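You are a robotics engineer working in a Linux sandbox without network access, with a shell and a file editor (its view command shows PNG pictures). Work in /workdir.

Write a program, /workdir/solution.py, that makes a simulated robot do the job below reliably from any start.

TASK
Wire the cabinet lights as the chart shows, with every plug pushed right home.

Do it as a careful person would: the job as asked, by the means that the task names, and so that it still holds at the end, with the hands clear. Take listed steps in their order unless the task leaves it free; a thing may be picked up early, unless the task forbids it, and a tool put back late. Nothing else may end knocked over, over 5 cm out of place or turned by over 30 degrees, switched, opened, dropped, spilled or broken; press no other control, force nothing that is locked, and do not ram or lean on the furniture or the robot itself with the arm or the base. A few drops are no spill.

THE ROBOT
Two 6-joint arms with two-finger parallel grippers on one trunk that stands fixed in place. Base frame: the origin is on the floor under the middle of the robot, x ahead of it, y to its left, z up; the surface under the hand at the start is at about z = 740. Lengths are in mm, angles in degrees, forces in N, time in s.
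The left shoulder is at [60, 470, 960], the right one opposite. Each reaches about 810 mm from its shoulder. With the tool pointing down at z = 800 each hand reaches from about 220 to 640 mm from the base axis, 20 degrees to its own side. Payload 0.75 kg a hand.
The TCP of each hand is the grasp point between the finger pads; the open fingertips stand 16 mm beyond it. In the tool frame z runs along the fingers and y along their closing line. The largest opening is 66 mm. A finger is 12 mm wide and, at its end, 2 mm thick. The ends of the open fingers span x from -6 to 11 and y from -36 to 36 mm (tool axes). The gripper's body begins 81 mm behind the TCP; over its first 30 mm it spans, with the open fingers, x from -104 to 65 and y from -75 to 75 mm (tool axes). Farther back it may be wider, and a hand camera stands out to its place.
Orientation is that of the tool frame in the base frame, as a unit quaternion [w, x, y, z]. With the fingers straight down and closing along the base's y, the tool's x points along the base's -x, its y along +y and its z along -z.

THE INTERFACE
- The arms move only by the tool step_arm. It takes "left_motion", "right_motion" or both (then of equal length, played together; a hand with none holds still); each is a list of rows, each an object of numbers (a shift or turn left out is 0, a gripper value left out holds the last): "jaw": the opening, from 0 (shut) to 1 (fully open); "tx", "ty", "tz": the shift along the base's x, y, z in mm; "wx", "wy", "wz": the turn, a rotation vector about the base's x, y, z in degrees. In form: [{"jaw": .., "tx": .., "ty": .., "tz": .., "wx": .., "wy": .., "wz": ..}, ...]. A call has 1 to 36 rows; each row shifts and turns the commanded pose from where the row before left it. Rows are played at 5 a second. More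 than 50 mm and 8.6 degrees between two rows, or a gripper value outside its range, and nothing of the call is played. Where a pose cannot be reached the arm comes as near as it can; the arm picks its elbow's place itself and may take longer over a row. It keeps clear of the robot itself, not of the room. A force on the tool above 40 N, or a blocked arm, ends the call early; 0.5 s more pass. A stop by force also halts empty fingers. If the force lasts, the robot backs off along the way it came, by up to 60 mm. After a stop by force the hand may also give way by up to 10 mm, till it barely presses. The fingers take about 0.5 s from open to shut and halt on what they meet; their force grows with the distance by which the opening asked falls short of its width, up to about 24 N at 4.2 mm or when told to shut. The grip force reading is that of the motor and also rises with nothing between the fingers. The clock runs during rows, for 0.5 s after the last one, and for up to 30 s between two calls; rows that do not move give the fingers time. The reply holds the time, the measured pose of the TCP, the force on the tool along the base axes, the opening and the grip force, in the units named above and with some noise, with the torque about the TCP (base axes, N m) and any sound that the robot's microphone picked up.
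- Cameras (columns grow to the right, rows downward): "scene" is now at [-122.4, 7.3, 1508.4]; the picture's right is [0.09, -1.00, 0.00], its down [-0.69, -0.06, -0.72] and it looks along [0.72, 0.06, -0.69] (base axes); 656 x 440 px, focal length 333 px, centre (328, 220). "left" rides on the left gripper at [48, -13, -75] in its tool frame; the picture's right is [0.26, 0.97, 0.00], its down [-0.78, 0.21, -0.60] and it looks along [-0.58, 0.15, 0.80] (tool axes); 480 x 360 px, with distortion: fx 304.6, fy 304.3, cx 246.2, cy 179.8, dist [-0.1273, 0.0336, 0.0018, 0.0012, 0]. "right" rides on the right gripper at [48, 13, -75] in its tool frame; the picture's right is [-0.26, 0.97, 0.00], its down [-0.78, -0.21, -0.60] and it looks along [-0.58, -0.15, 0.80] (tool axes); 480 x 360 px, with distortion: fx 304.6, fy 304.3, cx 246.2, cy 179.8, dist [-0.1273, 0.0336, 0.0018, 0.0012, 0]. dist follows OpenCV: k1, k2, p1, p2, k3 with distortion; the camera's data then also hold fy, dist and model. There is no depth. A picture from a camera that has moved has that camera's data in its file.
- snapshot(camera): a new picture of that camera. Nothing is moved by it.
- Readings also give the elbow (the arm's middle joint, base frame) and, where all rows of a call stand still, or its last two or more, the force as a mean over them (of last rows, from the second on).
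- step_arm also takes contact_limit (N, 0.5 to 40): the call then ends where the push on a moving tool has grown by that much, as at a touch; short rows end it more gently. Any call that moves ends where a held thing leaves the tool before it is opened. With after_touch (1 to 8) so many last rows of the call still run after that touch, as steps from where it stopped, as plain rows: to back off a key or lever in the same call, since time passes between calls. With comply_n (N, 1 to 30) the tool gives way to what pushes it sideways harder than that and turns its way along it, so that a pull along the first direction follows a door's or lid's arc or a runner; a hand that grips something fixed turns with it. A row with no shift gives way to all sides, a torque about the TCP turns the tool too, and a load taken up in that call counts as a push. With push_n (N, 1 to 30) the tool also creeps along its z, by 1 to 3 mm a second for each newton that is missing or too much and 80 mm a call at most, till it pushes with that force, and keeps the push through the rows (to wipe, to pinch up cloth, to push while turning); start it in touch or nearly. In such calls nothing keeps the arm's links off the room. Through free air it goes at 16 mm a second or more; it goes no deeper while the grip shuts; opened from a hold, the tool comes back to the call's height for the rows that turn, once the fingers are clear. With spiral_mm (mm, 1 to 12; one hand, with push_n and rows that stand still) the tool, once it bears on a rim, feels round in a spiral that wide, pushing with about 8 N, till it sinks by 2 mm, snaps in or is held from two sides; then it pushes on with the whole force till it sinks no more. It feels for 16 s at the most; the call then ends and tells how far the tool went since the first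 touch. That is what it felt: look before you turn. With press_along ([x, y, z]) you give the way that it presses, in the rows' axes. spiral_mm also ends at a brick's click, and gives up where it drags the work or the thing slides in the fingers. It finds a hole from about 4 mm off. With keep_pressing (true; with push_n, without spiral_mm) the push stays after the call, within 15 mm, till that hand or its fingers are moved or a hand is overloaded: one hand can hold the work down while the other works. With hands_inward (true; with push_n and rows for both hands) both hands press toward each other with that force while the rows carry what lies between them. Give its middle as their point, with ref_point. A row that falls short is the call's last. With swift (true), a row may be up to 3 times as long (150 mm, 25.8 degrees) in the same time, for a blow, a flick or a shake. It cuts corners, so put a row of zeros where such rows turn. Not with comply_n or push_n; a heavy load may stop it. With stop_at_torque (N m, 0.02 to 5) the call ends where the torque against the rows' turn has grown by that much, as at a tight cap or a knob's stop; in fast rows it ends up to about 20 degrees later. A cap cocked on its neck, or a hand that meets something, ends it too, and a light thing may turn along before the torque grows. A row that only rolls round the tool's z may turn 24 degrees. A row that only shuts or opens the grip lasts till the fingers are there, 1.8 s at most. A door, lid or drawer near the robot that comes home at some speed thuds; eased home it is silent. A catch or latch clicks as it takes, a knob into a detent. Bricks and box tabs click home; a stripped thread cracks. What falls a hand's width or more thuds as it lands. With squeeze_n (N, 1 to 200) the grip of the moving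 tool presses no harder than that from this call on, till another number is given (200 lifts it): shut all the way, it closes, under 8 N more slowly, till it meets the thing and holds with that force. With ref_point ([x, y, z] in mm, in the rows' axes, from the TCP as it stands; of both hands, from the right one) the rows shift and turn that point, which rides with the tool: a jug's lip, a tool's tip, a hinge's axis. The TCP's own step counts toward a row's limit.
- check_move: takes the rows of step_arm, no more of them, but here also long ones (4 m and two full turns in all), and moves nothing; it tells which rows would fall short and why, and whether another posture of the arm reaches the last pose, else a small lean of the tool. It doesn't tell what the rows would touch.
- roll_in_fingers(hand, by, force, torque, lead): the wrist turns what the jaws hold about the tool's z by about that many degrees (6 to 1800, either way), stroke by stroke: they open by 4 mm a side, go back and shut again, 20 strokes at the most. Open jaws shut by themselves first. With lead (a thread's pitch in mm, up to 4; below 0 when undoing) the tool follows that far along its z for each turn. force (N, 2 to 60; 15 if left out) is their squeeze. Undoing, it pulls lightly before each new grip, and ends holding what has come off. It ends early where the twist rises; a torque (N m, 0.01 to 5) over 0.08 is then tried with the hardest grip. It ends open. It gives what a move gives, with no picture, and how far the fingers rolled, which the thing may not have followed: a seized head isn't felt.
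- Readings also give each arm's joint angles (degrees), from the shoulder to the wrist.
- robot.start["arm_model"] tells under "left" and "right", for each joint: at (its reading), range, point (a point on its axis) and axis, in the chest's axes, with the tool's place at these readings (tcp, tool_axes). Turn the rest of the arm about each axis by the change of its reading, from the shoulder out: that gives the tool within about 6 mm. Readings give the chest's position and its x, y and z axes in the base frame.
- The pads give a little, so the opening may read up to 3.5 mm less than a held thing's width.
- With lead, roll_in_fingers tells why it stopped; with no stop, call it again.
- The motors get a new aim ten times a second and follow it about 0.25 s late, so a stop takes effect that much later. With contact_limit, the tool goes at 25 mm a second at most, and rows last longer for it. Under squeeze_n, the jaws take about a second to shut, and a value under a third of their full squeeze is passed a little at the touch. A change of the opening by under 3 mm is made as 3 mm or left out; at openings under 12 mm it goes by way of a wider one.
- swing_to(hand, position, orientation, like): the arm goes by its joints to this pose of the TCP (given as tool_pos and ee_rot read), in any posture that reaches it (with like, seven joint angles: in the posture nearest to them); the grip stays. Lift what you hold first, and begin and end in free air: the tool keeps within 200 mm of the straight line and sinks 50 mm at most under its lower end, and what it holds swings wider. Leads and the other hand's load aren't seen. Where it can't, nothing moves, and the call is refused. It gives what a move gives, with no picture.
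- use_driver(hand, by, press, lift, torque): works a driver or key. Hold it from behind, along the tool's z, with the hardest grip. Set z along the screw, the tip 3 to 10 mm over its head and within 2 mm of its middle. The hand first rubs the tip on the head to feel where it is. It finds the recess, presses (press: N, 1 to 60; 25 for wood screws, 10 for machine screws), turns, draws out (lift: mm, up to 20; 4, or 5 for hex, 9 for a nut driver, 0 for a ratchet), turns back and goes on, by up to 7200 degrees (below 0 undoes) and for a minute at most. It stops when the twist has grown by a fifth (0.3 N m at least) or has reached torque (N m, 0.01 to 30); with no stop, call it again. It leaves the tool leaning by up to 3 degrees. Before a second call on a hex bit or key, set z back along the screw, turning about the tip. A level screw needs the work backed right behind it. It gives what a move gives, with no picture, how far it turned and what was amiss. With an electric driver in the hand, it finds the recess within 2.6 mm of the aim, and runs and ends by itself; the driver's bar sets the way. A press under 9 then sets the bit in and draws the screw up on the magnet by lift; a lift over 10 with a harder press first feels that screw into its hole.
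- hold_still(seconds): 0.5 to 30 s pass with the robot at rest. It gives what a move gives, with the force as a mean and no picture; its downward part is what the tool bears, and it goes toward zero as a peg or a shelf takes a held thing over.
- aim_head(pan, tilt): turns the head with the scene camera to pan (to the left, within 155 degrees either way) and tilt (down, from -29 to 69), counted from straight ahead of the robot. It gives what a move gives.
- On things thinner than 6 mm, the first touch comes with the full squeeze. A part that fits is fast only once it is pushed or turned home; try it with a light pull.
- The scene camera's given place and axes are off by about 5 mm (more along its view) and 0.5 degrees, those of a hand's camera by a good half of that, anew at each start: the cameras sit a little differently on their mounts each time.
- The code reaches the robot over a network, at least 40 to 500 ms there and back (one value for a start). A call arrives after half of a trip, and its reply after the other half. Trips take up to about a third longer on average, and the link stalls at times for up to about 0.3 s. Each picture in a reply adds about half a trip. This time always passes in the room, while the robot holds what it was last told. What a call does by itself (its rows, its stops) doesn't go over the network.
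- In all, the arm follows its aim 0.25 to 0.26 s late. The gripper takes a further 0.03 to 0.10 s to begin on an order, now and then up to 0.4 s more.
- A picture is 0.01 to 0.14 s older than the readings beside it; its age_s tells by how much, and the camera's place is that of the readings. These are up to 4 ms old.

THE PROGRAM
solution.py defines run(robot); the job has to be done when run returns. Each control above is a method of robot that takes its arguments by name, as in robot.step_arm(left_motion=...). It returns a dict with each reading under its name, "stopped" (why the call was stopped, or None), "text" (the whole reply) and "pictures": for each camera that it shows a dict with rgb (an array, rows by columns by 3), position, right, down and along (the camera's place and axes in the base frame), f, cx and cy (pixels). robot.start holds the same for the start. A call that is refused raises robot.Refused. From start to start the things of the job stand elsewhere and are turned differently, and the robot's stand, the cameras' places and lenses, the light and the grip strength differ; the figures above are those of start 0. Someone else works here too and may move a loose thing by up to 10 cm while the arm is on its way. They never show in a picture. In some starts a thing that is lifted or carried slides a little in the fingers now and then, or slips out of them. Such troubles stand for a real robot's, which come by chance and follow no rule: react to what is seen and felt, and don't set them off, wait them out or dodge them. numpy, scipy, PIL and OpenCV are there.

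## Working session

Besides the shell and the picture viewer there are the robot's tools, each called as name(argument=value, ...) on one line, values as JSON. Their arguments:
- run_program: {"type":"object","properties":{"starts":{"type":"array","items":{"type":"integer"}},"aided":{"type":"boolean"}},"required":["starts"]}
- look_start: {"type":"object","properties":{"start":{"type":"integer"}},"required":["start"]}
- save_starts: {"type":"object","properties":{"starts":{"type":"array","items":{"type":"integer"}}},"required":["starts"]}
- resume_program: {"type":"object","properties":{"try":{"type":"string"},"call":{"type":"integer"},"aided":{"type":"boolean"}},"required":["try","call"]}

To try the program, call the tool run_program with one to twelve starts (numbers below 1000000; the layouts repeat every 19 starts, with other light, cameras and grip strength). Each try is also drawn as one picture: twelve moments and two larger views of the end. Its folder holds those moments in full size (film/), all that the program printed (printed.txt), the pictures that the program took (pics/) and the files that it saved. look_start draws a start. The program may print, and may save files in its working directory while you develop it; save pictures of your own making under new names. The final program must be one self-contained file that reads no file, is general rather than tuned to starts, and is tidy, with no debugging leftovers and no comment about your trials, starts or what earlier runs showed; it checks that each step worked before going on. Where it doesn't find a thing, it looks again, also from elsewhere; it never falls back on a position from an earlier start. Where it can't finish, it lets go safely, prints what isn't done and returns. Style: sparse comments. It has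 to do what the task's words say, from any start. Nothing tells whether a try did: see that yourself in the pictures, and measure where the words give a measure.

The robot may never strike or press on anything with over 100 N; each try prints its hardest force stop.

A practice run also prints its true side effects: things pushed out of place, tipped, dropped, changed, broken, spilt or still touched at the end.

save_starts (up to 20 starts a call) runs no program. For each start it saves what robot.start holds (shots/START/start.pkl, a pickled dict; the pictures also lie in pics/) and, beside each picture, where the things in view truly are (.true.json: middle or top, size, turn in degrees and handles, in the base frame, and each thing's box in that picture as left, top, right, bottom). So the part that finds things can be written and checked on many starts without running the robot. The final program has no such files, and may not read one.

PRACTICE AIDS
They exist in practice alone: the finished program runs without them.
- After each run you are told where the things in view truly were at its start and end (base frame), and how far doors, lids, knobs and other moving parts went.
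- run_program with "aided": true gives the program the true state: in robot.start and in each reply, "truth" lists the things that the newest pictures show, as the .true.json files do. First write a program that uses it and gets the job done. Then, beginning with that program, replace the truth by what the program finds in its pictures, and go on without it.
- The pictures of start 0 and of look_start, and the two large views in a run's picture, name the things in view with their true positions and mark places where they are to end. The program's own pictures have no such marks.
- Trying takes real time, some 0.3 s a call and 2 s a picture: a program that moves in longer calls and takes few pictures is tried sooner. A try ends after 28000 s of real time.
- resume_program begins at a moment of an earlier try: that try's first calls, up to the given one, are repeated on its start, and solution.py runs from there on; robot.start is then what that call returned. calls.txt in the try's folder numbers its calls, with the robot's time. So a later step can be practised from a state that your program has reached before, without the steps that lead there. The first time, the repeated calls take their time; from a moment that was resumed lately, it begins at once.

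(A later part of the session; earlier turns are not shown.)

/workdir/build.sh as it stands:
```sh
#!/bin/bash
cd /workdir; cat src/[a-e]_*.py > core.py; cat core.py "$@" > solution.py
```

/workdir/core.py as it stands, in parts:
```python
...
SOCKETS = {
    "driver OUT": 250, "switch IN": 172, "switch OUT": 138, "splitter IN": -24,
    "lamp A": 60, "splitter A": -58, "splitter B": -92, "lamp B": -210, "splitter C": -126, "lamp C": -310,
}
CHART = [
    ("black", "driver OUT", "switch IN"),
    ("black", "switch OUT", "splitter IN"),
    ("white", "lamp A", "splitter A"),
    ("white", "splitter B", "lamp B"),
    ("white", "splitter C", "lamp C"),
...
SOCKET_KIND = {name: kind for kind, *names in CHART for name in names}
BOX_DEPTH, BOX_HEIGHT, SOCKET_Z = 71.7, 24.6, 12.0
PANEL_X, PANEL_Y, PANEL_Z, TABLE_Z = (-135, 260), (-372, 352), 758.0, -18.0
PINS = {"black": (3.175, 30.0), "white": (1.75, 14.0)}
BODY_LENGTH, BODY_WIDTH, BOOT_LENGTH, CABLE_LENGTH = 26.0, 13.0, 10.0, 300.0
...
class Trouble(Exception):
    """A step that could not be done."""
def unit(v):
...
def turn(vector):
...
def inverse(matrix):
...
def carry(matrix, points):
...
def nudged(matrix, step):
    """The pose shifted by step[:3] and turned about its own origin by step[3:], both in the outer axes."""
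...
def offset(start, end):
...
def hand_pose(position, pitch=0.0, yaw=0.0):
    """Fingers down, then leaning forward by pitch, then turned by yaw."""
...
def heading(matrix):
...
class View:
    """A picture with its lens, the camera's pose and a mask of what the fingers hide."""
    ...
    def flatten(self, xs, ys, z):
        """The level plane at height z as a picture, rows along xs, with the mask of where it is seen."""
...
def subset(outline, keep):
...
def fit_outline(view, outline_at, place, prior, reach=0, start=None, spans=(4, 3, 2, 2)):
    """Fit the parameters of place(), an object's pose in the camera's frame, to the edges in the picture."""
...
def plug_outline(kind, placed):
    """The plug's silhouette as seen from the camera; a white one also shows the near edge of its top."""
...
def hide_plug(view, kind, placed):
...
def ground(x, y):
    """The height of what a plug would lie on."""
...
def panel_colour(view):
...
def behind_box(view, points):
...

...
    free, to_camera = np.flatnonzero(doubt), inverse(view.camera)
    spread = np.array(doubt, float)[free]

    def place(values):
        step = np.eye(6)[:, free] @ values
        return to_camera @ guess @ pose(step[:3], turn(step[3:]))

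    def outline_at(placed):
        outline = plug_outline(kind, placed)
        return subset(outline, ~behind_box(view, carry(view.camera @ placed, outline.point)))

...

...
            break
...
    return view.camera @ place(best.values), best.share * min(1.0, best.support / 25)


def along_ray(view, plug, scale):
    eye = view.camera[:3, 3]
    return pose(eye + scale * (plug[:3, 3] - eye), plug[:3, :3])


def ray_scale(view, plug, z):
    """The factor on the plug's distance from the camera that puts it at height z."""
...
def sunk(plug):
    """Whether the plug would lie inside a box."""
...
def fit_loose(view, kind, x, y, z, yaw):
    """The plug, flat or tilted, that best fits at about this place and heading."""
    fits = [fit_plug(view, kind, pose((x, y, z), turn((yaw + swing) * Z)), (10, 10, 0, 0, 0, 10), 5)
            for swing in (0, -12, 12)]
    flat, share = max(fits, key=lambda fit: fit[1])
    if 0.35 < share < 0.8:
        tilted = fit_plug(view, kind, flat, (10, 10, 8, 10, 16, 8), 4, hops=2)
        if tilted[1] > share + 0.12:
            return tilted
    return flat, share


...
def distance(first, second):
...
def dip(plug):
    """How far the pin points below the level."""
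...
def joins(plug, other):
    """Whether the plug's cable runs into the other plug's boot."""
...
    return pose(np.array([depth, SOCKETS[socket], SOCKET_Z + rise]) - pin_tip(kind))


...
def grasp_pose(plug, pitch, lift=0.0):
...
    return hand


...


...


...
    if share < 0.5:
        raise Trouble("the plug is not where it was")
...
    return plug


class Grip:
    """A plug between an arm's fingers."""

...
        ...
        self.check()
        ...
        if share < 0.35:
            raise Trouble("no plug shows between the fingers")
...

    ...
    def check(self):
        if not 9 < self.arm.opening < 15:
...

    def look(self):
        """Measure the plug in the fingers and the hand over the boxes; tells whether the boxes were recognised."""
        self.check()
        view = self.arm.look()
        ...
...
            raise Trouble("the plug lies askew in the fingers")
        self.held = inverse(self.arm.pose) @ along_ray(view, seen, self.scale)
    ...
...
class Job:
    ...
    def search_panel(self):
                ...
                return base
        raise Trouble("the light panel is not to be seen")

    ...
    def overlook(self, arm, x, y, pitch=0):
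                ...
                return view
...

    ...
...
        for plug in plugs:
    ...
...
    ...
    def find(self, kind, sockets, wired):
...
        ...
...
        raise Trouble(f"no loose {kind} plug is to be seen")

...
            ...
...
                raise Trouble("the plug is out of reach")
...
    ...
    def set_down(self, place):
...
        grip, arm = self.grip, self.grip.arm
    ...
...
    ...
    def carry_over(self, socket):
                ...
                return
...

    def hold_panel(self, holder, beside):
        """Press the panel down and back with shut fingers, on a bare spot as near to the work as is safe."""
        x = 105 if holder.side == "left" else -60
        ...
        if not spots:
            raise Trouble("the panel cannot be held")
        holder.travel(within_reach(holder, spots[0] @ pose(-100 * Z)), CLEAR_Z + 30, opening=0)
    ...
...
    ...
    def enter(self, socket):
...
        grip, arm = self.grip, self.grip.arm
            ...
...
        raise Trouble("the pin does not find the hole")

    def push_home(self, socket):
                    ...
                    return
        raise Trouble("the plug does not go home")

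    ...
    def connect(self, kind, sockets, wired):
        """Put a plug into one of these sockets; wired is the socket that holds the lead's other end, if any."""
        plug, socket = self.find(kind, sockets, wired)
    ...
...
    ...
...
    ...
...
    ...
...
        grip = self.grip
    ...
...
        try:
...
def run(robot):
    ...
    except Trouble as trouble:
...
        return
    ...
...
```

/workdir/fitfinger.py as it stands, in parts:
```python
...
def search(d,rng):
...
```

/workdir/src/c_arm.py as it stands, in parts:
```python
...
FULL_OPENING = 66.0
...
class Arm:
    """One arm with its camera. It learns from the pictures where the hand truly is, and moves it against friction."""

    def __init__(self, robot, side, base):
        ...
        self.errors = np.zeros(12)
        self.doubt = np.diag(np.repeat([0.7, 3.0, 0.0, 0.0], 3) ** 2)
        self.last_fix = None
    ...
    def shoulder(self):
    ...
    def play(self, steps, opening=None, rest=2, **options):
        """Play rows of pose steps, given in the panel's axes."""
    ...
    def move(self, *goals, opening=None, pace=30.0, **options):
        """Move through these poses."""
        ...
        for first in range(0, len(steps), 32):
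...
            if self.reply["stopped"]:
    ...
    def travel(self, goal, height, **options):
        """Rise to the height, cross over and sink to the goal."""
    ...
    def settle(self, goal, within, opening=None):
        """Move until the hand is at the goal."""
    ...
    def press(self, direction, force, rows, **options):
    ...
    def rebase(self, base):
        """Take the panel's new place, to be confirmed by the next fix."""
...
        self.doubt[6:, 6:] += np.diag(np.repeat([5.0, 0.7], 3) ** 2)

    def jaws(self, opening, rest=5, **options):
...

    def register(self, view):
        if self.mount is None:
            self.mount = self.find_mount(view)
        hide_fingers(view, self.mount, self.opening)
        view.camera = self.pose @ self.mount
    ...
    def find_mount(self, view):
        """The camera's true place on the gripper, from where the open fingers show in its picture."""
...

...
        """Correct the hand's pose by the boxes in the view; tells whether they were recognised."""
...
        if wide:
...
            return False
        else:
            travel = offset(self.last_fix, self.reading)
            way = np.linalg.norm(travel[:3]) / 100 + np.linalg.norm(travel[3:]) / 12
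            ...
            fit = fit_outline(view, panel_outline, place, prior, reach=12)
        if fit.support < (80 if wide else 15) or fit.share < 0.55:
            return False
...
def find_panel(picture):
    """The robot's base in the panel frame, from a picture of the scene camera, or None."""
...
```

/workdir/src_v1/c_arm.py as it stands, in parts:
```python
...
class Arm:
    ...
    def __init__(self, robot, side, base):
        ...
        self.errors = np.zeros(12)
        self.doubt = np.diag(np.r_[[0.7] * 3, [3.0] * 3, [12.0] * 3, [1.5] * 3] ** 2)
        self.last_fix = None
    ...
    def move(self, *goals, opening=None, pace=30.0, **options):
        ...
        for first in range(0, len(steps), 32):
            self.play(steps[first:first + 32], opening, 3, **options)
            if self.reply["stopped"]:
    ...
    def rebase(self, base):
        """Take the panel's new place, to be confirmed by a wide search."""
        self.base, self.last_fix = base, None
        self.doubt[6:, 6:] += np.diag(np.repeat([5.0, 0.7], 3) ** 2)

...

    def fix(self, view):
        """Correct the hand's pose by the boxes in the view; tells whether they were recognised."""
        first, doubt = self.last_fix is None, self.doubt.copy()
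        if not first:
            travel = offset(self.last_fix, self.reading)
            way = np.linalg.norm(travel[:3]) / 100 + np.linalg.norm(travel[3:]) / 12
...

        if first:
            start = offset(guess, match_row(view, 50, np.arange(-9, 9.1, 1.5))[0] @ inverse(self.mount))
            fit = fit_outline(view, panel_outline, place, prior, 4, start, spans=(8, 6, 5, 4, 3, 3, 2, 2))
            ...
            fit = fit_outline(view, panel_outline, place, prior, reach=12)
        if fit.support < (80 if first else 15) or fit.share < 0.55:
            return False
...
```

View /workdir/v/a.png

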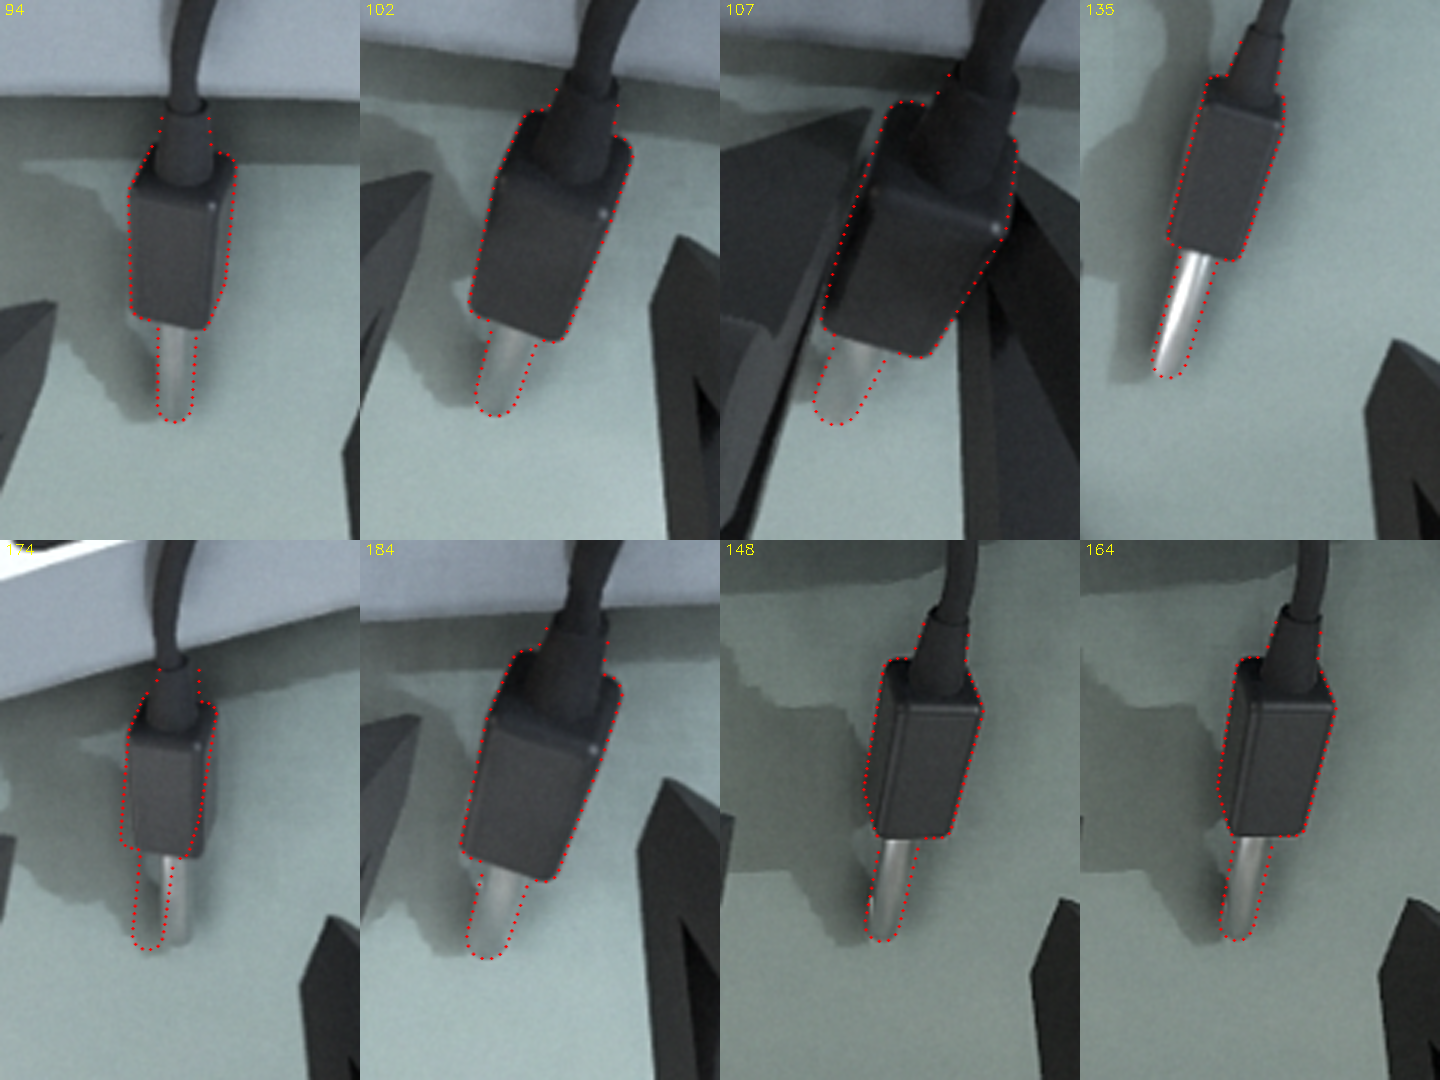

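```bash
cd /workdir; python3 - <<'E'
p='src/d_find.py';s=open(p).read()
a=s.index('def fit_plug(');b=s.index('def along_ray')
s=s[:a]+'''def fit_plug(view, kind, guess, doubt, reach, hops=0):
    """Fit a plug that may be off the guess by this much along and about its own axes; each hop tries other turns."""
    free, to_camera = np.flatnonzero(doubt), inverse(view.camera)
    spread = np.array(doubt, float)[free]

    def place(values):
        step = np.eye(6)[:, free] @ values
        return to_camera @ guess @ pose(step[:3], turn(step[3:]))

    def outline_at(placed):
        outline = plug_outline(kind, placed)
        return subset(outline, ~behind_box(view, carry(view.camera @ placed, outline.point)))

    def merit(fit):
        return fit.share * min(1.0, fit.support / 25) - 0.015 * ((fit.values / spread) ** 2).sum()

    prior = np.diag(spread ** 2)
    best = fit_outline(view, outline_at, place, prior, reach)
    turns = [size * spread * (free == axis) for axis in (3, 4, 5) if doubt[axis] > 3
             for size in ((-1.5, -0.7, 0.7, 1.5) if axis == 4 else (-1, 1))]
    for _ in range(hops):
        rival = max((fit_outline(view, outline_at, place, prior, reach, best.values + step) for step in turns), key=merit)
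        if merit(rival) < merit(best) + 0.01:
            break
        best = rival
    return view.camera @ place(best.values), best.share * min(1.0, best.support / 25)


'''+s[b:]
s=s.replace("(10, 10, 8, 0, 20, 8), 4, dips=(-15, 12, 24, 38))","(10, 10, 8, 10, 16, 8), 4, hops=2)")
open(p,'w').write(s)
p='src/c_arm.py';s=open(p).read()
s=s.replace("self.play(steps[first:first + 32], opening, 3, **options)","self.play(steps[first:first + 32], opening, 1, **options)")
s=s.replace('''        self.base, self.last_fix = base, None
''','''        self.base = base
''').replace('"""Take the panel\'s new place, to be confirmed by a wide search."""','"""Take the panel\'s new place, to be confirmed by the next fix."""')
s=s.replace('''    def fix(self, view):
        """Correct the hand's pose by the boxes in the view; tells whether they were recognised."""
        first, doubt = self.last_fix is None, self.doubt.copy()
        if not first:
''','''    def fix(self, view, wide=False):
        """Correct the hand's pose by the boxes in the view; tells whether they were recognised."""
        doubt = self.doubt.copy()
        if wide:
            doubt[6:, 6:] += np.diag(np.repeat([12.0, 1.5], 3) ** 2)
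        elif self.last_fix is None:
            return False
        else:
''').replace("        if first:\n","        if wide:\n").replace("(80 if first else 15)","(80 if wide else 15)")
s=s.replace("np.r_[[0.7] * 3, [3.0] * 3, [12.0] * 3, [1.5] * 3] ** 2","np.repeat([0.7, 3.0, 0.0, 0.0], 3) ** 2")
s=s.replace('''    def register(self, view):
        if self.mount is None:
            self.mount = self.find_mount(view)
''','''    def register(self, view):
        if self.mount is None:
            self.mount = self.find_mount(view)
''')
open(p,'w').write(s)
E
cat > src/e_task.py <<'E'
HEEL, TOE = np.array([7.9, 0, 16.2]), np.array([-1.8, 0, 16.2])
FINGER_BACK = np.array([(x, 2 + 0.44 * up, 16.2 - up) for up in (0, 8, 16, 24) for x in (7.9 + 0.2 * up, -1.8 - 0.35 * up)])
GRIPPER_CORNERS = np.array([(x, y, -81) for x in (-104, 65) for y in (-75, 75)])
REACH, CLEAR_Z, CARRY_Z = 590.0, 110.0, 75.0
# The lean of the fingers against a plug: the best one, and the greatest that still shows its pin and socket.
BEST_PITCH, WORK_PITCH = 4, 20


def pin_tip(kind):
    return (BODY_LENGTH / 2 + PINS[kind][1]) * X


def plug_at(socket, depth=None, rise=0.0):
    """The pose of a plug whose pin is this deep in the socket, or right home."""
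    kind = SOCKET_KIND[socket]
    depth = PINS[kind][1] if depth is None else depth
    return pose(np.array([depth, SOCKETS[socket], SOCKET_Z + rise]) - pin_tip(kind))


def unrolled(plug):
    return pose(plug[:3, 3], turn(heading(plug) * Z) @ turn(dip(plug) * Y))


def fingertip_height(hand):
    return carry(hand, [HEEL, TOE])[:, 2].min()


def grasp_pose(plug, pitch, lift=0.0):
    """The hand astride the plug's body with its fingertips at the underside, then drawn back by lift."""
    hand = hand_pose((0, 0, 0), pitch - dip(plug), heading(plug))
    hand[:3, 3] = carry(unrolled(plug), (-8, 0, -BODY_WIDTH / 2)) - hand[:3, :3] @ (HEEL + lift * Z)
    return hand


def fouling(hand, opening):
    """How deep the fingers would be in a box."""
    points = np.concatenate([(FINGER_BACK + opening / 2 * Y) * [1, side, 1] for side in (1, -1)])
    x, y, z = carry(hand, points).T
    return np.max((ground(x, y) == BOX_HEIGHT) * np.maximum(BOX_HEIGHT - z, 0))


def clears_chart(hand):
    x, _, z = carry(hand, GRIPPER_CORNERS).T
    return (x < PANEL_X[1] + 5 + 0.5 * (z - TABLE_Z)).all()


def best_pitch(arm, plug):
    """The cost and the lean of the best grasp that this arm has on the plug; the cost is endless if it has none."""
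    x, y, _ = plug[:3, 3] - arm.shoulder
    options = [(np.inf, BEST_PITCH)]
    if abs(heading(plug) - np.degrees(np.arctan2(y, x))) < 162:
        for pitch in range(-12, 43, 2):
            hand = grasp_pose(plug, pitch)
            if clears_chart(hand) and arm.stretch(hand) < REACH and -35 < pitch - dip(plug) < 43:
                options.append((abs(pitch - BEST_PITCH) + 2 * fouling(hand, 22), pitch))
    return min(options)


def within_reach(arm, goal):
    while arm.stretch(goal) > REACH - 10:
        goal = nudged(goal, np.r_[5 * unit(arm.shoulder - carry(goal, -200 * Z)), 0, 0, 0])
    return goal


def measure(view, kind, guess, doubt):
    """Where a loose plug lies, seen from close by: flat, unless a tilt fits much better."""
    level = pose(guess[:3, 3], turn(heading(guess) * Z))
    plug, share = fit_plug(view, kind, level, (doubt, doubt, 0.7 * doubt, 0, 0, doubt), 2 * doubt, hops=1)
    if share < 0.85:
        tilted, tilted_share = fit_plug(view, kind, guess, (doubt, doubt, 0.7 * doubt, 12, 14, doubt), 2 * doubt, hops=3)
        if tilted_share > share + 0.1 and not sunk(tilted):
            plug, share = tilted, tilted_share
    if share < 0.5:
        raise Trouble("the plug is not where it was")
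    rest = ground(*plug[:2, 3]) + BODY_WIDTH / 2
    if rest - 12 < plug[2, 3] < rest + (4.5 if abs(dip(plug)) < 1 else 0):
        plug = along_ray(view, plug, ray_scale(view, plug, rest))
    return plug


class Grip:
    """A plug between an arm's fingers."""

    def __init__(self, arm, kind, lying, grounded):
        self.arm, self.kind, self.scale = arm, kind, 1.0
        self.check()
        guess = inverse(arm.pose) @ lying
        lean = np.degrees(np.arctan2(guess[2, 0], -guess[0, 0]))
        guess = arm.pose @ pose(guess[:3, 3] * [1, 0, 1], hand_pose((0, 0, 0), -lean)[:3, :3])
        view, flat = arm.look(), abs(dip(lying)) < 1
        seen, share = fit_plug(view, kind, guess, (4, 0.6, 3, 0, 0.5 if flat else 6, 0.4), 14, hops=0 if flat else 2)
        if share < 0.35:
            raise Trouble("no plug shows between the fingers")
        if grounded and flat:
            # With plug and fingertips on one surface, the plug's height calibrates its apparent size.
            self.scale = np.clip(ray_scale(view, seen, fingertip_height(arm.pose) + BODY_WIDTH / 2), 0.97, 1.03)
        self.held = inverse(arm.pose) @ along_ray(view, seen, self.scale)

    @property
    def pose(self):
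        return self.arm.pose @ self.held

    def hand_for(self, plug):
        return plug @ inverse(self.held)

    def tip(self, socket):
        return carry(self.pose, pin_tip(self.kind)) - [0, SOCKETS[socket], SOCKET_Z]

    def is_in(self, socket):
        tip = self.tip(socket)
        return tip[0] > 3.5 and np.linalg.norm(tip[1:]) < 5

    def check(self):
        if not 9 < self.arm.opening < 15:
            raise Trouble("the fingers do not hold the plug")

    def look(self):
        """Measure the plug in the fingers and the hand over the boxes; tells whether the boxes were recognised."""
        self.check()
        view = self.arm.look()
        guess = along_ray(view, self.pose, 1 / self.scale)
        seen, share = fit_plug(view, self.kind, guess, (0.5, 0.3, 0.5, 0, 0.3, 0.2), 0)
        if share < 0.85:
            slid, slid_share = fit_plug(view, self.kind, guess, (5, 0.4, 4, 0, 8, 0.4), 20, hops=2)
            if slid_share > share + 0.17:
                seen, share = slid, slid_share
        if share < 0.3:
            raise Trouble("the plug lies askew in the fingers")
        self.held = inverse(self.arm.pose) @ along_ray(view, seen, self.scale)
        hide_plug(view, self.kind, inverse(view.camera) @ seen)
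        return self.arm.fix(view)

    def touches_face(self):
        """The tip bears on the box, which tells its true distance from the camera."""
        eye, tip = (self.arm.pose @ self.arm.mount)[:3, 3], carry(self.pose, pin_tip(self.kind))
        factor = np.clip(self.scale * (0.4 - eye[0]) / (tip[0] - eye[0]), 0.96, 1.04) / self.scale
        self.scale *= factor
        self.held = inverse(self.arm.pose) @ pose(eye + factor * (self.pose[:3, 3] - eye), self.pose[:3, :3])


class Job:
    def __init__(self, robot):
        self.robot, self.grip = robot, None
        self.filled, self.home, self.duds = set(), set(), []
        self.lead_seen = None
        self.scene = find_panel(robot.start["pictures"]["scene"])
        self.scene = self.search_panel() if self.scene is None else self.scene
        self.arms = [Arm(robot, side, self.scene) for side in ("left", "right")]
        for arm in self.arms:
            arm.register(View(robot.start["pictures"][arm.side]))

    def search_panel(self):
        for aim in (None, (0, 48), (20, 45), (-20, 45), (0, 60)):
            if aim:
                self.robot.aim_head(pan=aim[0], tilt=aim[1])
            base = find_panel(self.robot.snapshot(camera="scene")["pictures"]["scene"])
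            if base is not None:
                return base
        raise Trouble("the light panel is not to be seen")

    def follow_panel(self):
        base = self.search_panel()
        for arm in self.arms:
            arm.rebase(base)

    def other(self, arm):
        return self.arms[arm.side == "left"]

    def nearer_arm(self, y):
        return min(self.arms, key=lambda arm: abs(arm.shoulder[1] - y))

    def park(self, arm):
        goal = arm.base @ hand_pose((330, 430 * arm.sign, PANEL_Z + 240))
        if distance(goal, arm.pose) > 40:
            arm.travel(goal, goal[2, 3] - 60)

    def overlook(self, arm, x, y, pitch=0):
        self.park(self.other(arm))
        for moved in (False, True):
            if moved:
                self.park(arm)
                self.follow_panel()
            arm.travel(within_reach(arm, hand_pose((x, y, 180), pitch)), CLEAR_Z, opening=FULL_OPENING)
            view = arm.look()
            if arm.fix(view) or arm.fix(view, wide=True):
                return view
        raise Trouble("the boxes are not to be seen")

    def is_loose(self, plug):
        taken = [plug_at(socket, depth) for socket in self.filled for depth in (None, 5)]
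        return plug.share > 0.55 and all(distance(plug.pose, place) > 13 for place in taken + self.duds)

    def choose_first(self, plugs, sockets):
        """The options for a lead's first end, each with its cost and socket."""
        for plug in plugs:
            x, y, _ = plug.pose[:3, 3]
            mates = [other.pose[:3, 3] for other in plugs if other is not plug and (joins(plug, other) or joins(other, plug))]
            cost = 3 * min(70, *(best_pitch(arm, plug.pose)[0] for arm in self.arms)) + 200 * (1 - plug.share)
            if not mates:
                cost += 300 + 3 * abs(y - self.lead_seen[1]) + 3 * min(x - 180, 0)
                yield cost, plug, min(sockets, key=lambda name: abs(SOCKETS[name] - y))
                continue
            # Keeping the ends in their order, and the loose end well to the side, lets the cable lie in a plain loop.
            side = np.sign(y - mates[0][1])
            socket = max(sockets, key=lambda name: side * SOCKETS[name])
            aside = side * (SOCKETS[socket] - mates[0][1])
            cost += max(aside - 70, 2 * (70 - aside)) + 3 * abs((y + mates[0][1]) / 2 - self.lead_seen[1])
            yield cost + 3 * min(x - 180, 0), plug, socket

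    def choose_second(self, plugs, socket, wired):
        """The options for the other end of the lead that is plugged into the socket `wired`."""
        root = carry(plug_at(wired), -(BODY_LENGTH / 2 + BOOT_LENGTH) * X)
        for plug in plugs:
            boot = carry(plug.pose, -(BODY_LENGTH / 2 + BOOT_LENGTH) * X)
            span = np.linalg.norm(boot - root)
            paired = any(joins(plug, other) or joins(other, plug) for other in plugs if other is not plug)
            # Behind the boxes, part of the cable is used up by its turn at the socket.
            if not paired and span < CABLE_LENGTH - 85 * (boot[0] > BOX_DEPTH):
                yield span + 300 * (1 - plug.share) - 60 * (plug.cable[:, 0].min() < BOX_DEPTH), plug, socket

    def find(self, kind, sockets, wired):
        """The plug to take next and its socket."""
        x, y = self.lead_seen
        stands = [(50, 0), (-20, -22), (-75, -22)]
        stands = stands if x > BOX_DEPTH else stands[1:] + stands[:1]
        for aside in (0, 110, -110, 220, -220):
            for stand, pitch in stands:
                across = np.clip(y + aside, PANEL_Y[0] + 50, PANEL_Y[1] - 50)
                view = self.overlook(self.nearer_arm(across), stand, across, pitch)
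                for level in (0.0, BOX_HEIGHT, TABLE_Z):
                    plugs = [plug for plug in find_plugs(view, kind, level) if self.is_loose(plug)]
                    options = list(self.choose_second(plugs, sockets[0], wired) if wired else self.choose_first(plugs, sockets))
                    if options:
                        return min(options, key=lambda option: option[0])[1:]
        self.duds = []
        raise Trouble(f"no loose {kind} plug is to be seen")

    def grasp(self, arm, plug):
        kind, lying = plug.kind, plug.pose
        arm.travel(within_reach(arm, grasp_pose(lying, best_pitch(arm, lying)[1], 55)), CLEAR_Z, opening=36)
        self.duds.append(lying)
        for lift, doubt in ((20, 9), (4, 4)):
            view = arm.look()
            arm.fix(view)
            lying = measure(view, kind, lying, doubt)
            cost, pitch = best_pitch(arm, lying)
            if cost == np.inf:
                raise Trouble("the plug is out of reach")
            opening = 28 if fouling(grasp_pose(lying, pitch), 28) < 2 else 20
            arm.settle(grasp_pose(lying, pitch, lift), 2.0, opening)
        self.duds.pop()
        hand = grasp_pose(lying, pitch)
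        grounded = fingertip_height(hand) < ground(*carry(hand, HEEL)[:2]) + 2
        if grounded:
            arm.press(-Z, 3, 6)
        else:
            arm.settle(hand, 2.0)
        arm.jaws(0, 4)
        self.grip = Grip(arm, kind, lying, grounded)
        return pitch

    def release(self, arm):
        self.grip = None
        arm.jaws(25, 3)
        arm.move(arm.pose @ pose(-45 * Z))

    def set_down(self, place):
        """Lay the held plug flat on the panel."""
        grip, arm = self.grip, self.grip.arm
        self.lead_seen = place[:2, 3]
        goal = grip.hand_for(pose((*place[:2, 3], BODY_WIDTH / 2 + 5), turn(heading(place) * Z)))
        arm.travel(goal, max(arm.pose[2, 3], goal[2, 3] + 8), pace=15)
        arm.press(-Z, 3, 6)
        self.release(arm)

    def bring_nearer(self):
        """Move a far plug to where the hand can take it more upright."""
        arm, start = self.grip.arm, self.grip.pose
        place = pose(start[:3, 3], turn(heading(start) * Z))
        while best_pitch(arm, place)[1] > 12 and distance(place, start) < 90:
            place = nudged(place, np.r_[5 * unit((arm.shoulder - place[:3, 3]) * [2, 1, 0]), 0, 0, 0])
        arm.move(nudged(arm.pose, np.r_[0, 0, 15, 0, 0, 0]))
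        self.set_down(place)

    def carry_over(self, socket):
        grip, arm = self.grip, self.grip.arm
        for moved in (False, True):
            if moved:
                self.follow_panel()
            arm.travel(within_reach(arm, grip.hand_for(plug_at(socket, -12, 38))), CARRY_Z, pace=18)
            if grip.look():
                arm.settle(grip.hand_for(plug_at(socket, -11)), 2.5)
                return
        raise Trouble("the socket is not to be seen")

    def hold_panel(self, holder, beside):
        """Press the panel down and back with shut fingers, on a bare spot as near to the work as is safe."""
        x = 105 if holder.side == "left" else -60
        lean = turn(-25 * holder.sign * X) @ hand_pose((0, 0, 0))[:3, :3]
        spots = [pose((x + shift, beside + holder.sign * aside, 26), lean)
                 for aside in range(200, 620, 30) for shift in (0, 25)]
        spots = [spot for spot in spots if -300 < spot[1, 3] < 320 and holder.stretch(spot) < REACH - 25][:10]
        if not spots:
            raise Trouble("the panel cannot be held")
        holder.travel(within_reach(holder, spots[0] @ pose(-100 * Z)), CLEAR_Z + 30, opening=0)
        view = holder.look()
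        holder.fix(view)

        def clutter(spot):
            x, y, _ = carry(spot, 26 * Z)
            image, seen = view.flatten(x + np.arange(-14.0, 15), y + np.arange(-14.0, 15), 0.0)
            red = image[..., 0] / panel_colour(view)[0]
            return max(np.mean(seen & ((red < 0.52) | (red > 1.3))) + 0.1 * np.mean(~seen), 0.02)

        spot = min(spots, key=clutter)
        holder.move(spot @ pose(-50 * Z), spot)
        holder.press(np.array([-0.3, 0, -1]), 20, 12, comply_n=2, keep_pressing=True)

    def edge_forward(self, socket):
        """Move the pin up to the hole in short steps along its axis, until it is in or bears on something."""
        grip, ahead = self.grip, 0.0
        for step in range(16):
            grip.look()
            tip = grip.tip(socket)
            ahead = max(0.0, ahead + depth - tip[0]) if step else 0.0
            if tip[0] > 4 or ahead > 5:
                return
            lined_up = np.linalg.norm(tip[1:]) < 0.7 + 0.07 * step
            depth = max(tip[0] + 2.5, -5)
            if not lined_up and tip[0] < -0.5:
                depth = min(depth, -2.5)
            grip.arm.move(grip.hand_for(plug_at(socket, depth)))

    def enter(self, socket):
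        """Put the pin's tip into the hole."""
        grip, arm = self.grip, self.grip.arm
        for attempt in range(5):
            self.edge_forward(socket)
            if not grip.is_in(socket):
                arm.press(X, 7, 6, comply_n=1)
                grip.look()
            if abs(grip.tip(socket)[0]) <= 3.5:
                grip.touches_face()
                if attempt % 2 or np.linalg.norm(grip.tip(socket)[1:]) < 1.5:
                    arm.press(X, 10, 10, spiral_mm=3)
                    grip.look()
            if grip.is_in(socket):
                return
            arm.settle(nudged(arm.pose, np.r_[-6 - max(grip.tip(socket)[0], 0), 0, 0, 0, 0, 0]), 2.5)
            arm.settle(grip.hand_for(plug_at(socket, -7)), 2.5)
        raise Trouble("the pin does not find the hole")

    def push_home(self, socket):
        grip, snapped = self.grip, False
        for force in (15, 20, 24, 26, 27):
            reply = grip.arm.press(X, force, 14, comply_n=1)
            snapped = snapped or "snap" in reply["text"]
            if reply["stopped"]:
                break
            if snapped or force > 20:
                grip.look()
                if grip.tip(socket)[0] > PINS[grip.kind][1] - (2.5 if snapped else 1.0):
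                    return
        raise Trouble("the plug does not go home")

    def pick_arm(self, plug, socket):
        def cost(arm):
            stretch = arm.stretch(grasp_pose(plug_at(socket), 10))
            return max(best_pitch(arm, plug)[0], 6) + 100 * (stretch > REACH - 20) + 0.01 * stretch

        return min(self.arms, key=cost)

    def connect(self, kind, sockets, wired):
        """Put a plug into one of these sockets; wired is the socket that holds the lead's other end, if any."""
        plug, socket = self.find(kind, sockets, wired)
        self.lead_seen = plug.pose[:2, 3]
        arm = self.pick_arm(plug.pose, socket)
        if distance(arm.pose, plug.pose) > distance(self.other(arm).pose, plug.pose):
            self.overlook(arm, 20, plug.pose[1, 3])
        if self.grasp(arm, plug) > WORK_PITCH and plug.pose[0, 3] > BOX_DEPTH + 70:
            self.bring_nearer()
            return
        self.carry_over(socket)
        self.hold_panel(self.other(arm), SOCKETS[socket])
        self.enter(socket)
        self.filled.add(socket)
        self.duds = []
        self.push_home(socket)
        self.release(arm)
        self.lead_seen = np.array([2 * BOX_DEPTH, (SOCKETS[socket] + np.mean([SOCKETS[name] for name in sockets])) / 2])

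    def depth_in(self, view, socket):
        """How deep the view shows a plug to be in this socket, or None if it shows none."""
        kind = SOCKET_KIND[socket]
        fits = [fit_plug(view, kind, plug_at(socket, PINS[kind][1] - short), (3, 0.7, 0.7, 0, 1, 1), 3)
                for short in range(0, int(PINS[kind][1]) - 3, 5)]
        plug, share = max(fits, key=lambda fit: fit[1])
        return carry(plug, pin_tip(kind))[0] if share > 0.45 else None

    def secure(self, socket):
        """Look at a plug from close by, and push it again unless it is home."""
        kind, arm = SOCKET_KIND[socket], self.pick_arm(plug_at(socket), socket)
        self.overlook(arm, -30, SOCKETS[socket])
        for lift in (50, 25):
            arm.settle(grasp_pose(plug_at(socket), BEST_PITCH, lift), 3.0, 36)
            view = arm.look()
            depth = self.depth_in(view, socket) if arm.fix(view) else None
            if depth is not None:
                break
        else:
            self.filled.remove(socket)
            return
        if depth < PINS[kind][1] - 1.5:
            for lift in (20, 0):
                arm.settle(grasp_pose(plug_at(socket, depth), BEST_PITCH, lift), 1.5, 24)
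            arm.jaws(0, 4)
            self.grip = Grip(arm, kind, plug_at(socket, depth), False)
            self.hold_panel(self.other(arm), SOCKETS[socket])
            self.push_home(socket)
            self.release(arm)
        self.home.add(socket)

    def inspect(self):
        """Look along the row and note which plugs are right home."""
        self.home, pending = set(), sorted(self.filled, key=SOCKETS.get)
        while pending:
            group = [socket for socket in pending if SOCKETS[socket] < SOCKETS[pending[0]] + 190]
            pending, y = pending[len(group):], (SOCKETS[group[0]] + SOCKETS[group[-1]]) / 2
            view = self.overlook(self.nearer_arm(y), -45, y)
            self.home |= {socket for socket in group
                          if (self.depth_in(view, socket) or 0) > PINS[SOCKET_KIND[socket]][1] - 1.5}

    def let_go(self):
        """Put down what is held, where that is safe, and take the hands off the work."""
        grip = self.grip
        if grip:
            self.lead_seen = grip.pose[:2, 3]
            inserted = any(grip.is_in(socket) for socket in self.filled)
            if 9 < grip.arm.opening < 15 and not inserted and grip.pose[0, 3] < 0:
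                self.set_down(pose((-25 - pin_tip(grip.kind)[0], grip.pose[1, 3], 0)))
        self.grip = None
        for arm in self.arms:
            if arm.pose[2, 3] < CLEAR_Z:
                self.release(arm) if arm.opening > 3 else arm.move(arm.pose @ pose(-45 * Z))

    def attempt(self, step, *arguments):
        """Do a step; if it goes wrong, leave things so that it can be tried afresh."""
        try:
            step(*arguments)
        except (Trouble, self.robot.Refused) as trouble:
            print(trouble)
            for _ in range(3):
                try:
                    return self.let_go()
                except (Trouble, self.robot.Refused):
                    self.grip = None

    def wire_lead(self, number):
        kind, *ends = CHART[number]
        self.lead_seen = np.array([PANEL_X[1], np.interp(number + 0.5, (0, len(CHART)), PANEL_Y[::-1])])
        for _ in range(12):
            sockets = [name for name in ends if name not in self.filled]
            if sockets:
                self.attempt(self.connect, kind, sockets, next((name for name in ends if name in self.filled), None))
        return self.filled >= set(ends)

    def wire(self):
        for arm in self.arms:
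            self.attempt(self.park, arm)
        for arm in self.arms[::-1]:
            self.attempt(self.overlook, arm, 0, 170 * arm.sign)
        for _ in range(3):
            wired = all(self.wire_lead(number) for number in range(len(CHART)))
            self.attempt(self.inspect)
            for socket in sorted(self.filled - self.home):
                self.attempt(self.secure, socket)
            if not wired or len(self.home) == len(SOCKETS):
                break
        for arm in self.arms:
            self.attempt(self.park, arm)


def run(robot):
    try:
        job = Job(robot)
    except Trouble as trouble:
        print("Nothing is wired:", trouble)
        return
    job.wire()
    missing = [socket for socket in SOCKETS if socket not in job.home]
    print("Not plugged home: " + ", ".join(missing) if missing else "All plugs are home.")
E
cat > devhook.py <<'E'


import pickle,sys,time
np.set_printoptions(precision=1,suppress=True,linewidth=220)
_T=open('trace.txt','w')
_S={'n':0,'t':0,'truth':None,'all':{}}
def _tr(*a): print(f"[{_S['n']} {_S['t']:.0f}]",*a,file=_T,flush=True)
class _Log:
    def __init__(s, r):
        s._r = r; s.start = r.start; s.Refused = r.Refused; s._f = open('log.pkl', 'wb')
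        pickle.dump(('start', {}, r.start), s._f)
    def __getattr__(s, name):
        def call(**k):
            o = getattr(s._r, name)(**k);_S['n']+=1;_S['t']=o.get('time_s',_S['t'])
            pickle.dump((name, k, o), s._f); s._f.flush()
            if name=='snapshot' and o.get('truth'): _S['truth']=o['truth']
            if name=='step_arm':
                x=[l for l in o['text'].split('\n') if not l.startswith(('left','right','chest','head ','time','stops so'))]
                h='left' if 'left_motion' in k else 'right'
                if 'push_n' in k: _tr('   press',h,k['push_n'],o[h+'_tool_pos'],o.get(h+'_mean force'),*x)
                elif x: _tr('   !!',h,*x)
            return o
        return call
def _wrap(cls,name,after):
    f=getattr(cls,name)
    def g(s,*a,**k):
        try: r=f(s,*a,**k)
        except Trouble as e: _tr(name,'TROUBLE',e);raise
        after(s,r,*a,**k);return r
    setattr(cls,name,g)
def _p(P): return f'{P[:3,3]} h{heading(P):.0f} d{dip(P):.0f}'
def _true(kind,P):
    T=_S['truth']
    if not T or 'org' not in _S: return ''
    c=carry(P,(PINS[kind][1]/2-5,0,0));L=[(np.array(t['centre'])-_S['org'],t) for t in T if t['name']==kind+' plug']
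    if not L: return ''
    q,t=min(L,key=lambda q:np.linalg.norm(q[0]-c))
    return f"| err {c-q} true d{90-t['tilt']}"
_V=open('views.pkl','wb')
def _keep(tag,kind,what,view):
    pickle.dump((_S['n'],tag,kind,what,view.camera,np.packbits(view.clear>0.5)),_V);_V.flush()
_fp=find_plugs
def find_plugs(view,kind,level):
    P=_fp(view,kind,level);_tr('plugs',level,*[f'{_p(p.pose)} {p.share:.2f} {len(p.cable)} {[j for j,q in enumerate(P) if q is not p and joins(p,q)]};' for p in P])
    _keep('find',kind,(level,[tuple(p) for p in P]),view);return P
_fit=fit_plug
def fit_plug(view,kind,guess,doubt,reach,hops=0):
    r=_fit(view,kind,guess,doubt,reach,hops)
    who=sys._getframe(1).f_code.co_name
    if who in ('measure','look','__init__'):
        _tr('      fit',offset(guess,r[0]),f'{r[1]:.2f}');_keep(who,kind,(guess,r[0],r[1]),view)
    return r
_me=measure
def measure(view,kind,guess,doubt):
    r=_me(view,kind,guess,doubt);_tr('  measure',_p(r),_true(kind,r));return r
_fx=Arm.fix
def _fix(s,v,wide=False):
    p=s.pose;r=_fx(s,v,wide);_tr('      fix',s.side,'wide'*wide,r,offset(p,s.pose));_keep('fix',s.side,r,v);return r
Arm.fix=_fix
_wrap(Arm,'settle',lambda s,r,g,*a,**k:_tr('      settle',offset(g,s.pose)))
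_wrap(Job,'find',lambda s,r,*a:_tr('FIND',a,_p(r[0].pose),r[1]))
_wrap(Job,'depth_in',lambda s,r,v,so:(_tr('depth',so,r),_keep('depth',so,r,v)))
_wrap(Job,'grasp',lambda s,r,arm,plug,*a:_tr('grasp',arm.side,r,arm.opening,'scale %.3f'%s.grip.scale,s.grip.held[:3,3],_p(s.grip.pose),_true(plug.kind,s.grip.pose)))
_wrap(Grip,'look',lambda s,r,*a:_tr('    look',r,'held',s.held[:3,3],'tip',carry(s.pose,pin_tip(s.kind)),f'h{heading(s.pose):.0f} d{dip(s.pose):.0f}',_true(s.kind,s.pose)))
_wrap(Grip,'touches_face',lambda s,r,*a:_tr('  TOUCH scale %.3f'%s.scale,carry(s.pose,pin_tip(s.kind))))
for _n in ('carry_over','hold_panel','enter','push_home','bring_nearer','let_go','follow_panel','secure','inspect','overlook'):
    _wrap(Job,_n,lambda s,r,*a,_n=_n,**k:_n=='overlook' or _tr(_n,'done'))
_wrap(Job,'connect',lambda s,r,*a:None)
_run=run
def run(robot):
    t=robot.start.get('truth');t0=time.time()
    if t:
        b=[x for x in t if x['name']=='light panel'][0]['centre'];_S['org']=np.array([b[0]-63,b[1]+10,758.])
    _run(_Log(robot))
    _tr('END real',round(time.time()-t0),'cpu',round(time.process_time()))
E
./build.sh devhook.py; python3 -m pyflakes core.py 2>/dev/null; python3 -c "import core"; python3 - <<'E'
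import sys;sys.path.insert(0,'/workdir')
from core import *
np.set_printoptions(precision=2,suppress=True)
for p,d,h in((4,0,0),(10,19,30),(20,-10,170)):
    plug=pose((100,0,10),turn(h*Z)@turn(d*Y)@turn(10*X));hand=grasp_pose(plug,p)
    g=inverse(hand)@plug
    lean=np.degrees(np.arctan2(g[2,0],-g[0,0]))
    G=hand@pose(g[:3,3]*[1,0,1],hand_pose((0,0,0),-lean)[:3,:3])
    print(lean,offset(unrolled(plug),G),dip(plug),g[:3,3])
E
```

```text
4.0 [ 0.  0. -0.  0.  0.  0.] -0.0 [-0.53  0.   10.27]
10.000000000000002 [ 0. -0. -0.  0. -0.  0.] 19.0 [-1.11  0.   11.19]
20.0 [ 0. -0. -0. -0. -0.  0.] -10.000000000000002 [-1.84  0.   12.83]
```

```bash
cd /workdir; tail -5 solution.py
```

```text
    t=robot.start.get('truth');t0=time.time()
    if t:
        b=[x for x in t if x['name']=='light panel'][0]['centre'];_S['org']=np.array([b[0]-63,b[1]+10,758.])
    _run(_Log(robot))
    _tr('END real',round(time.time()-t0),'cpu',round(time.process_time()))
```

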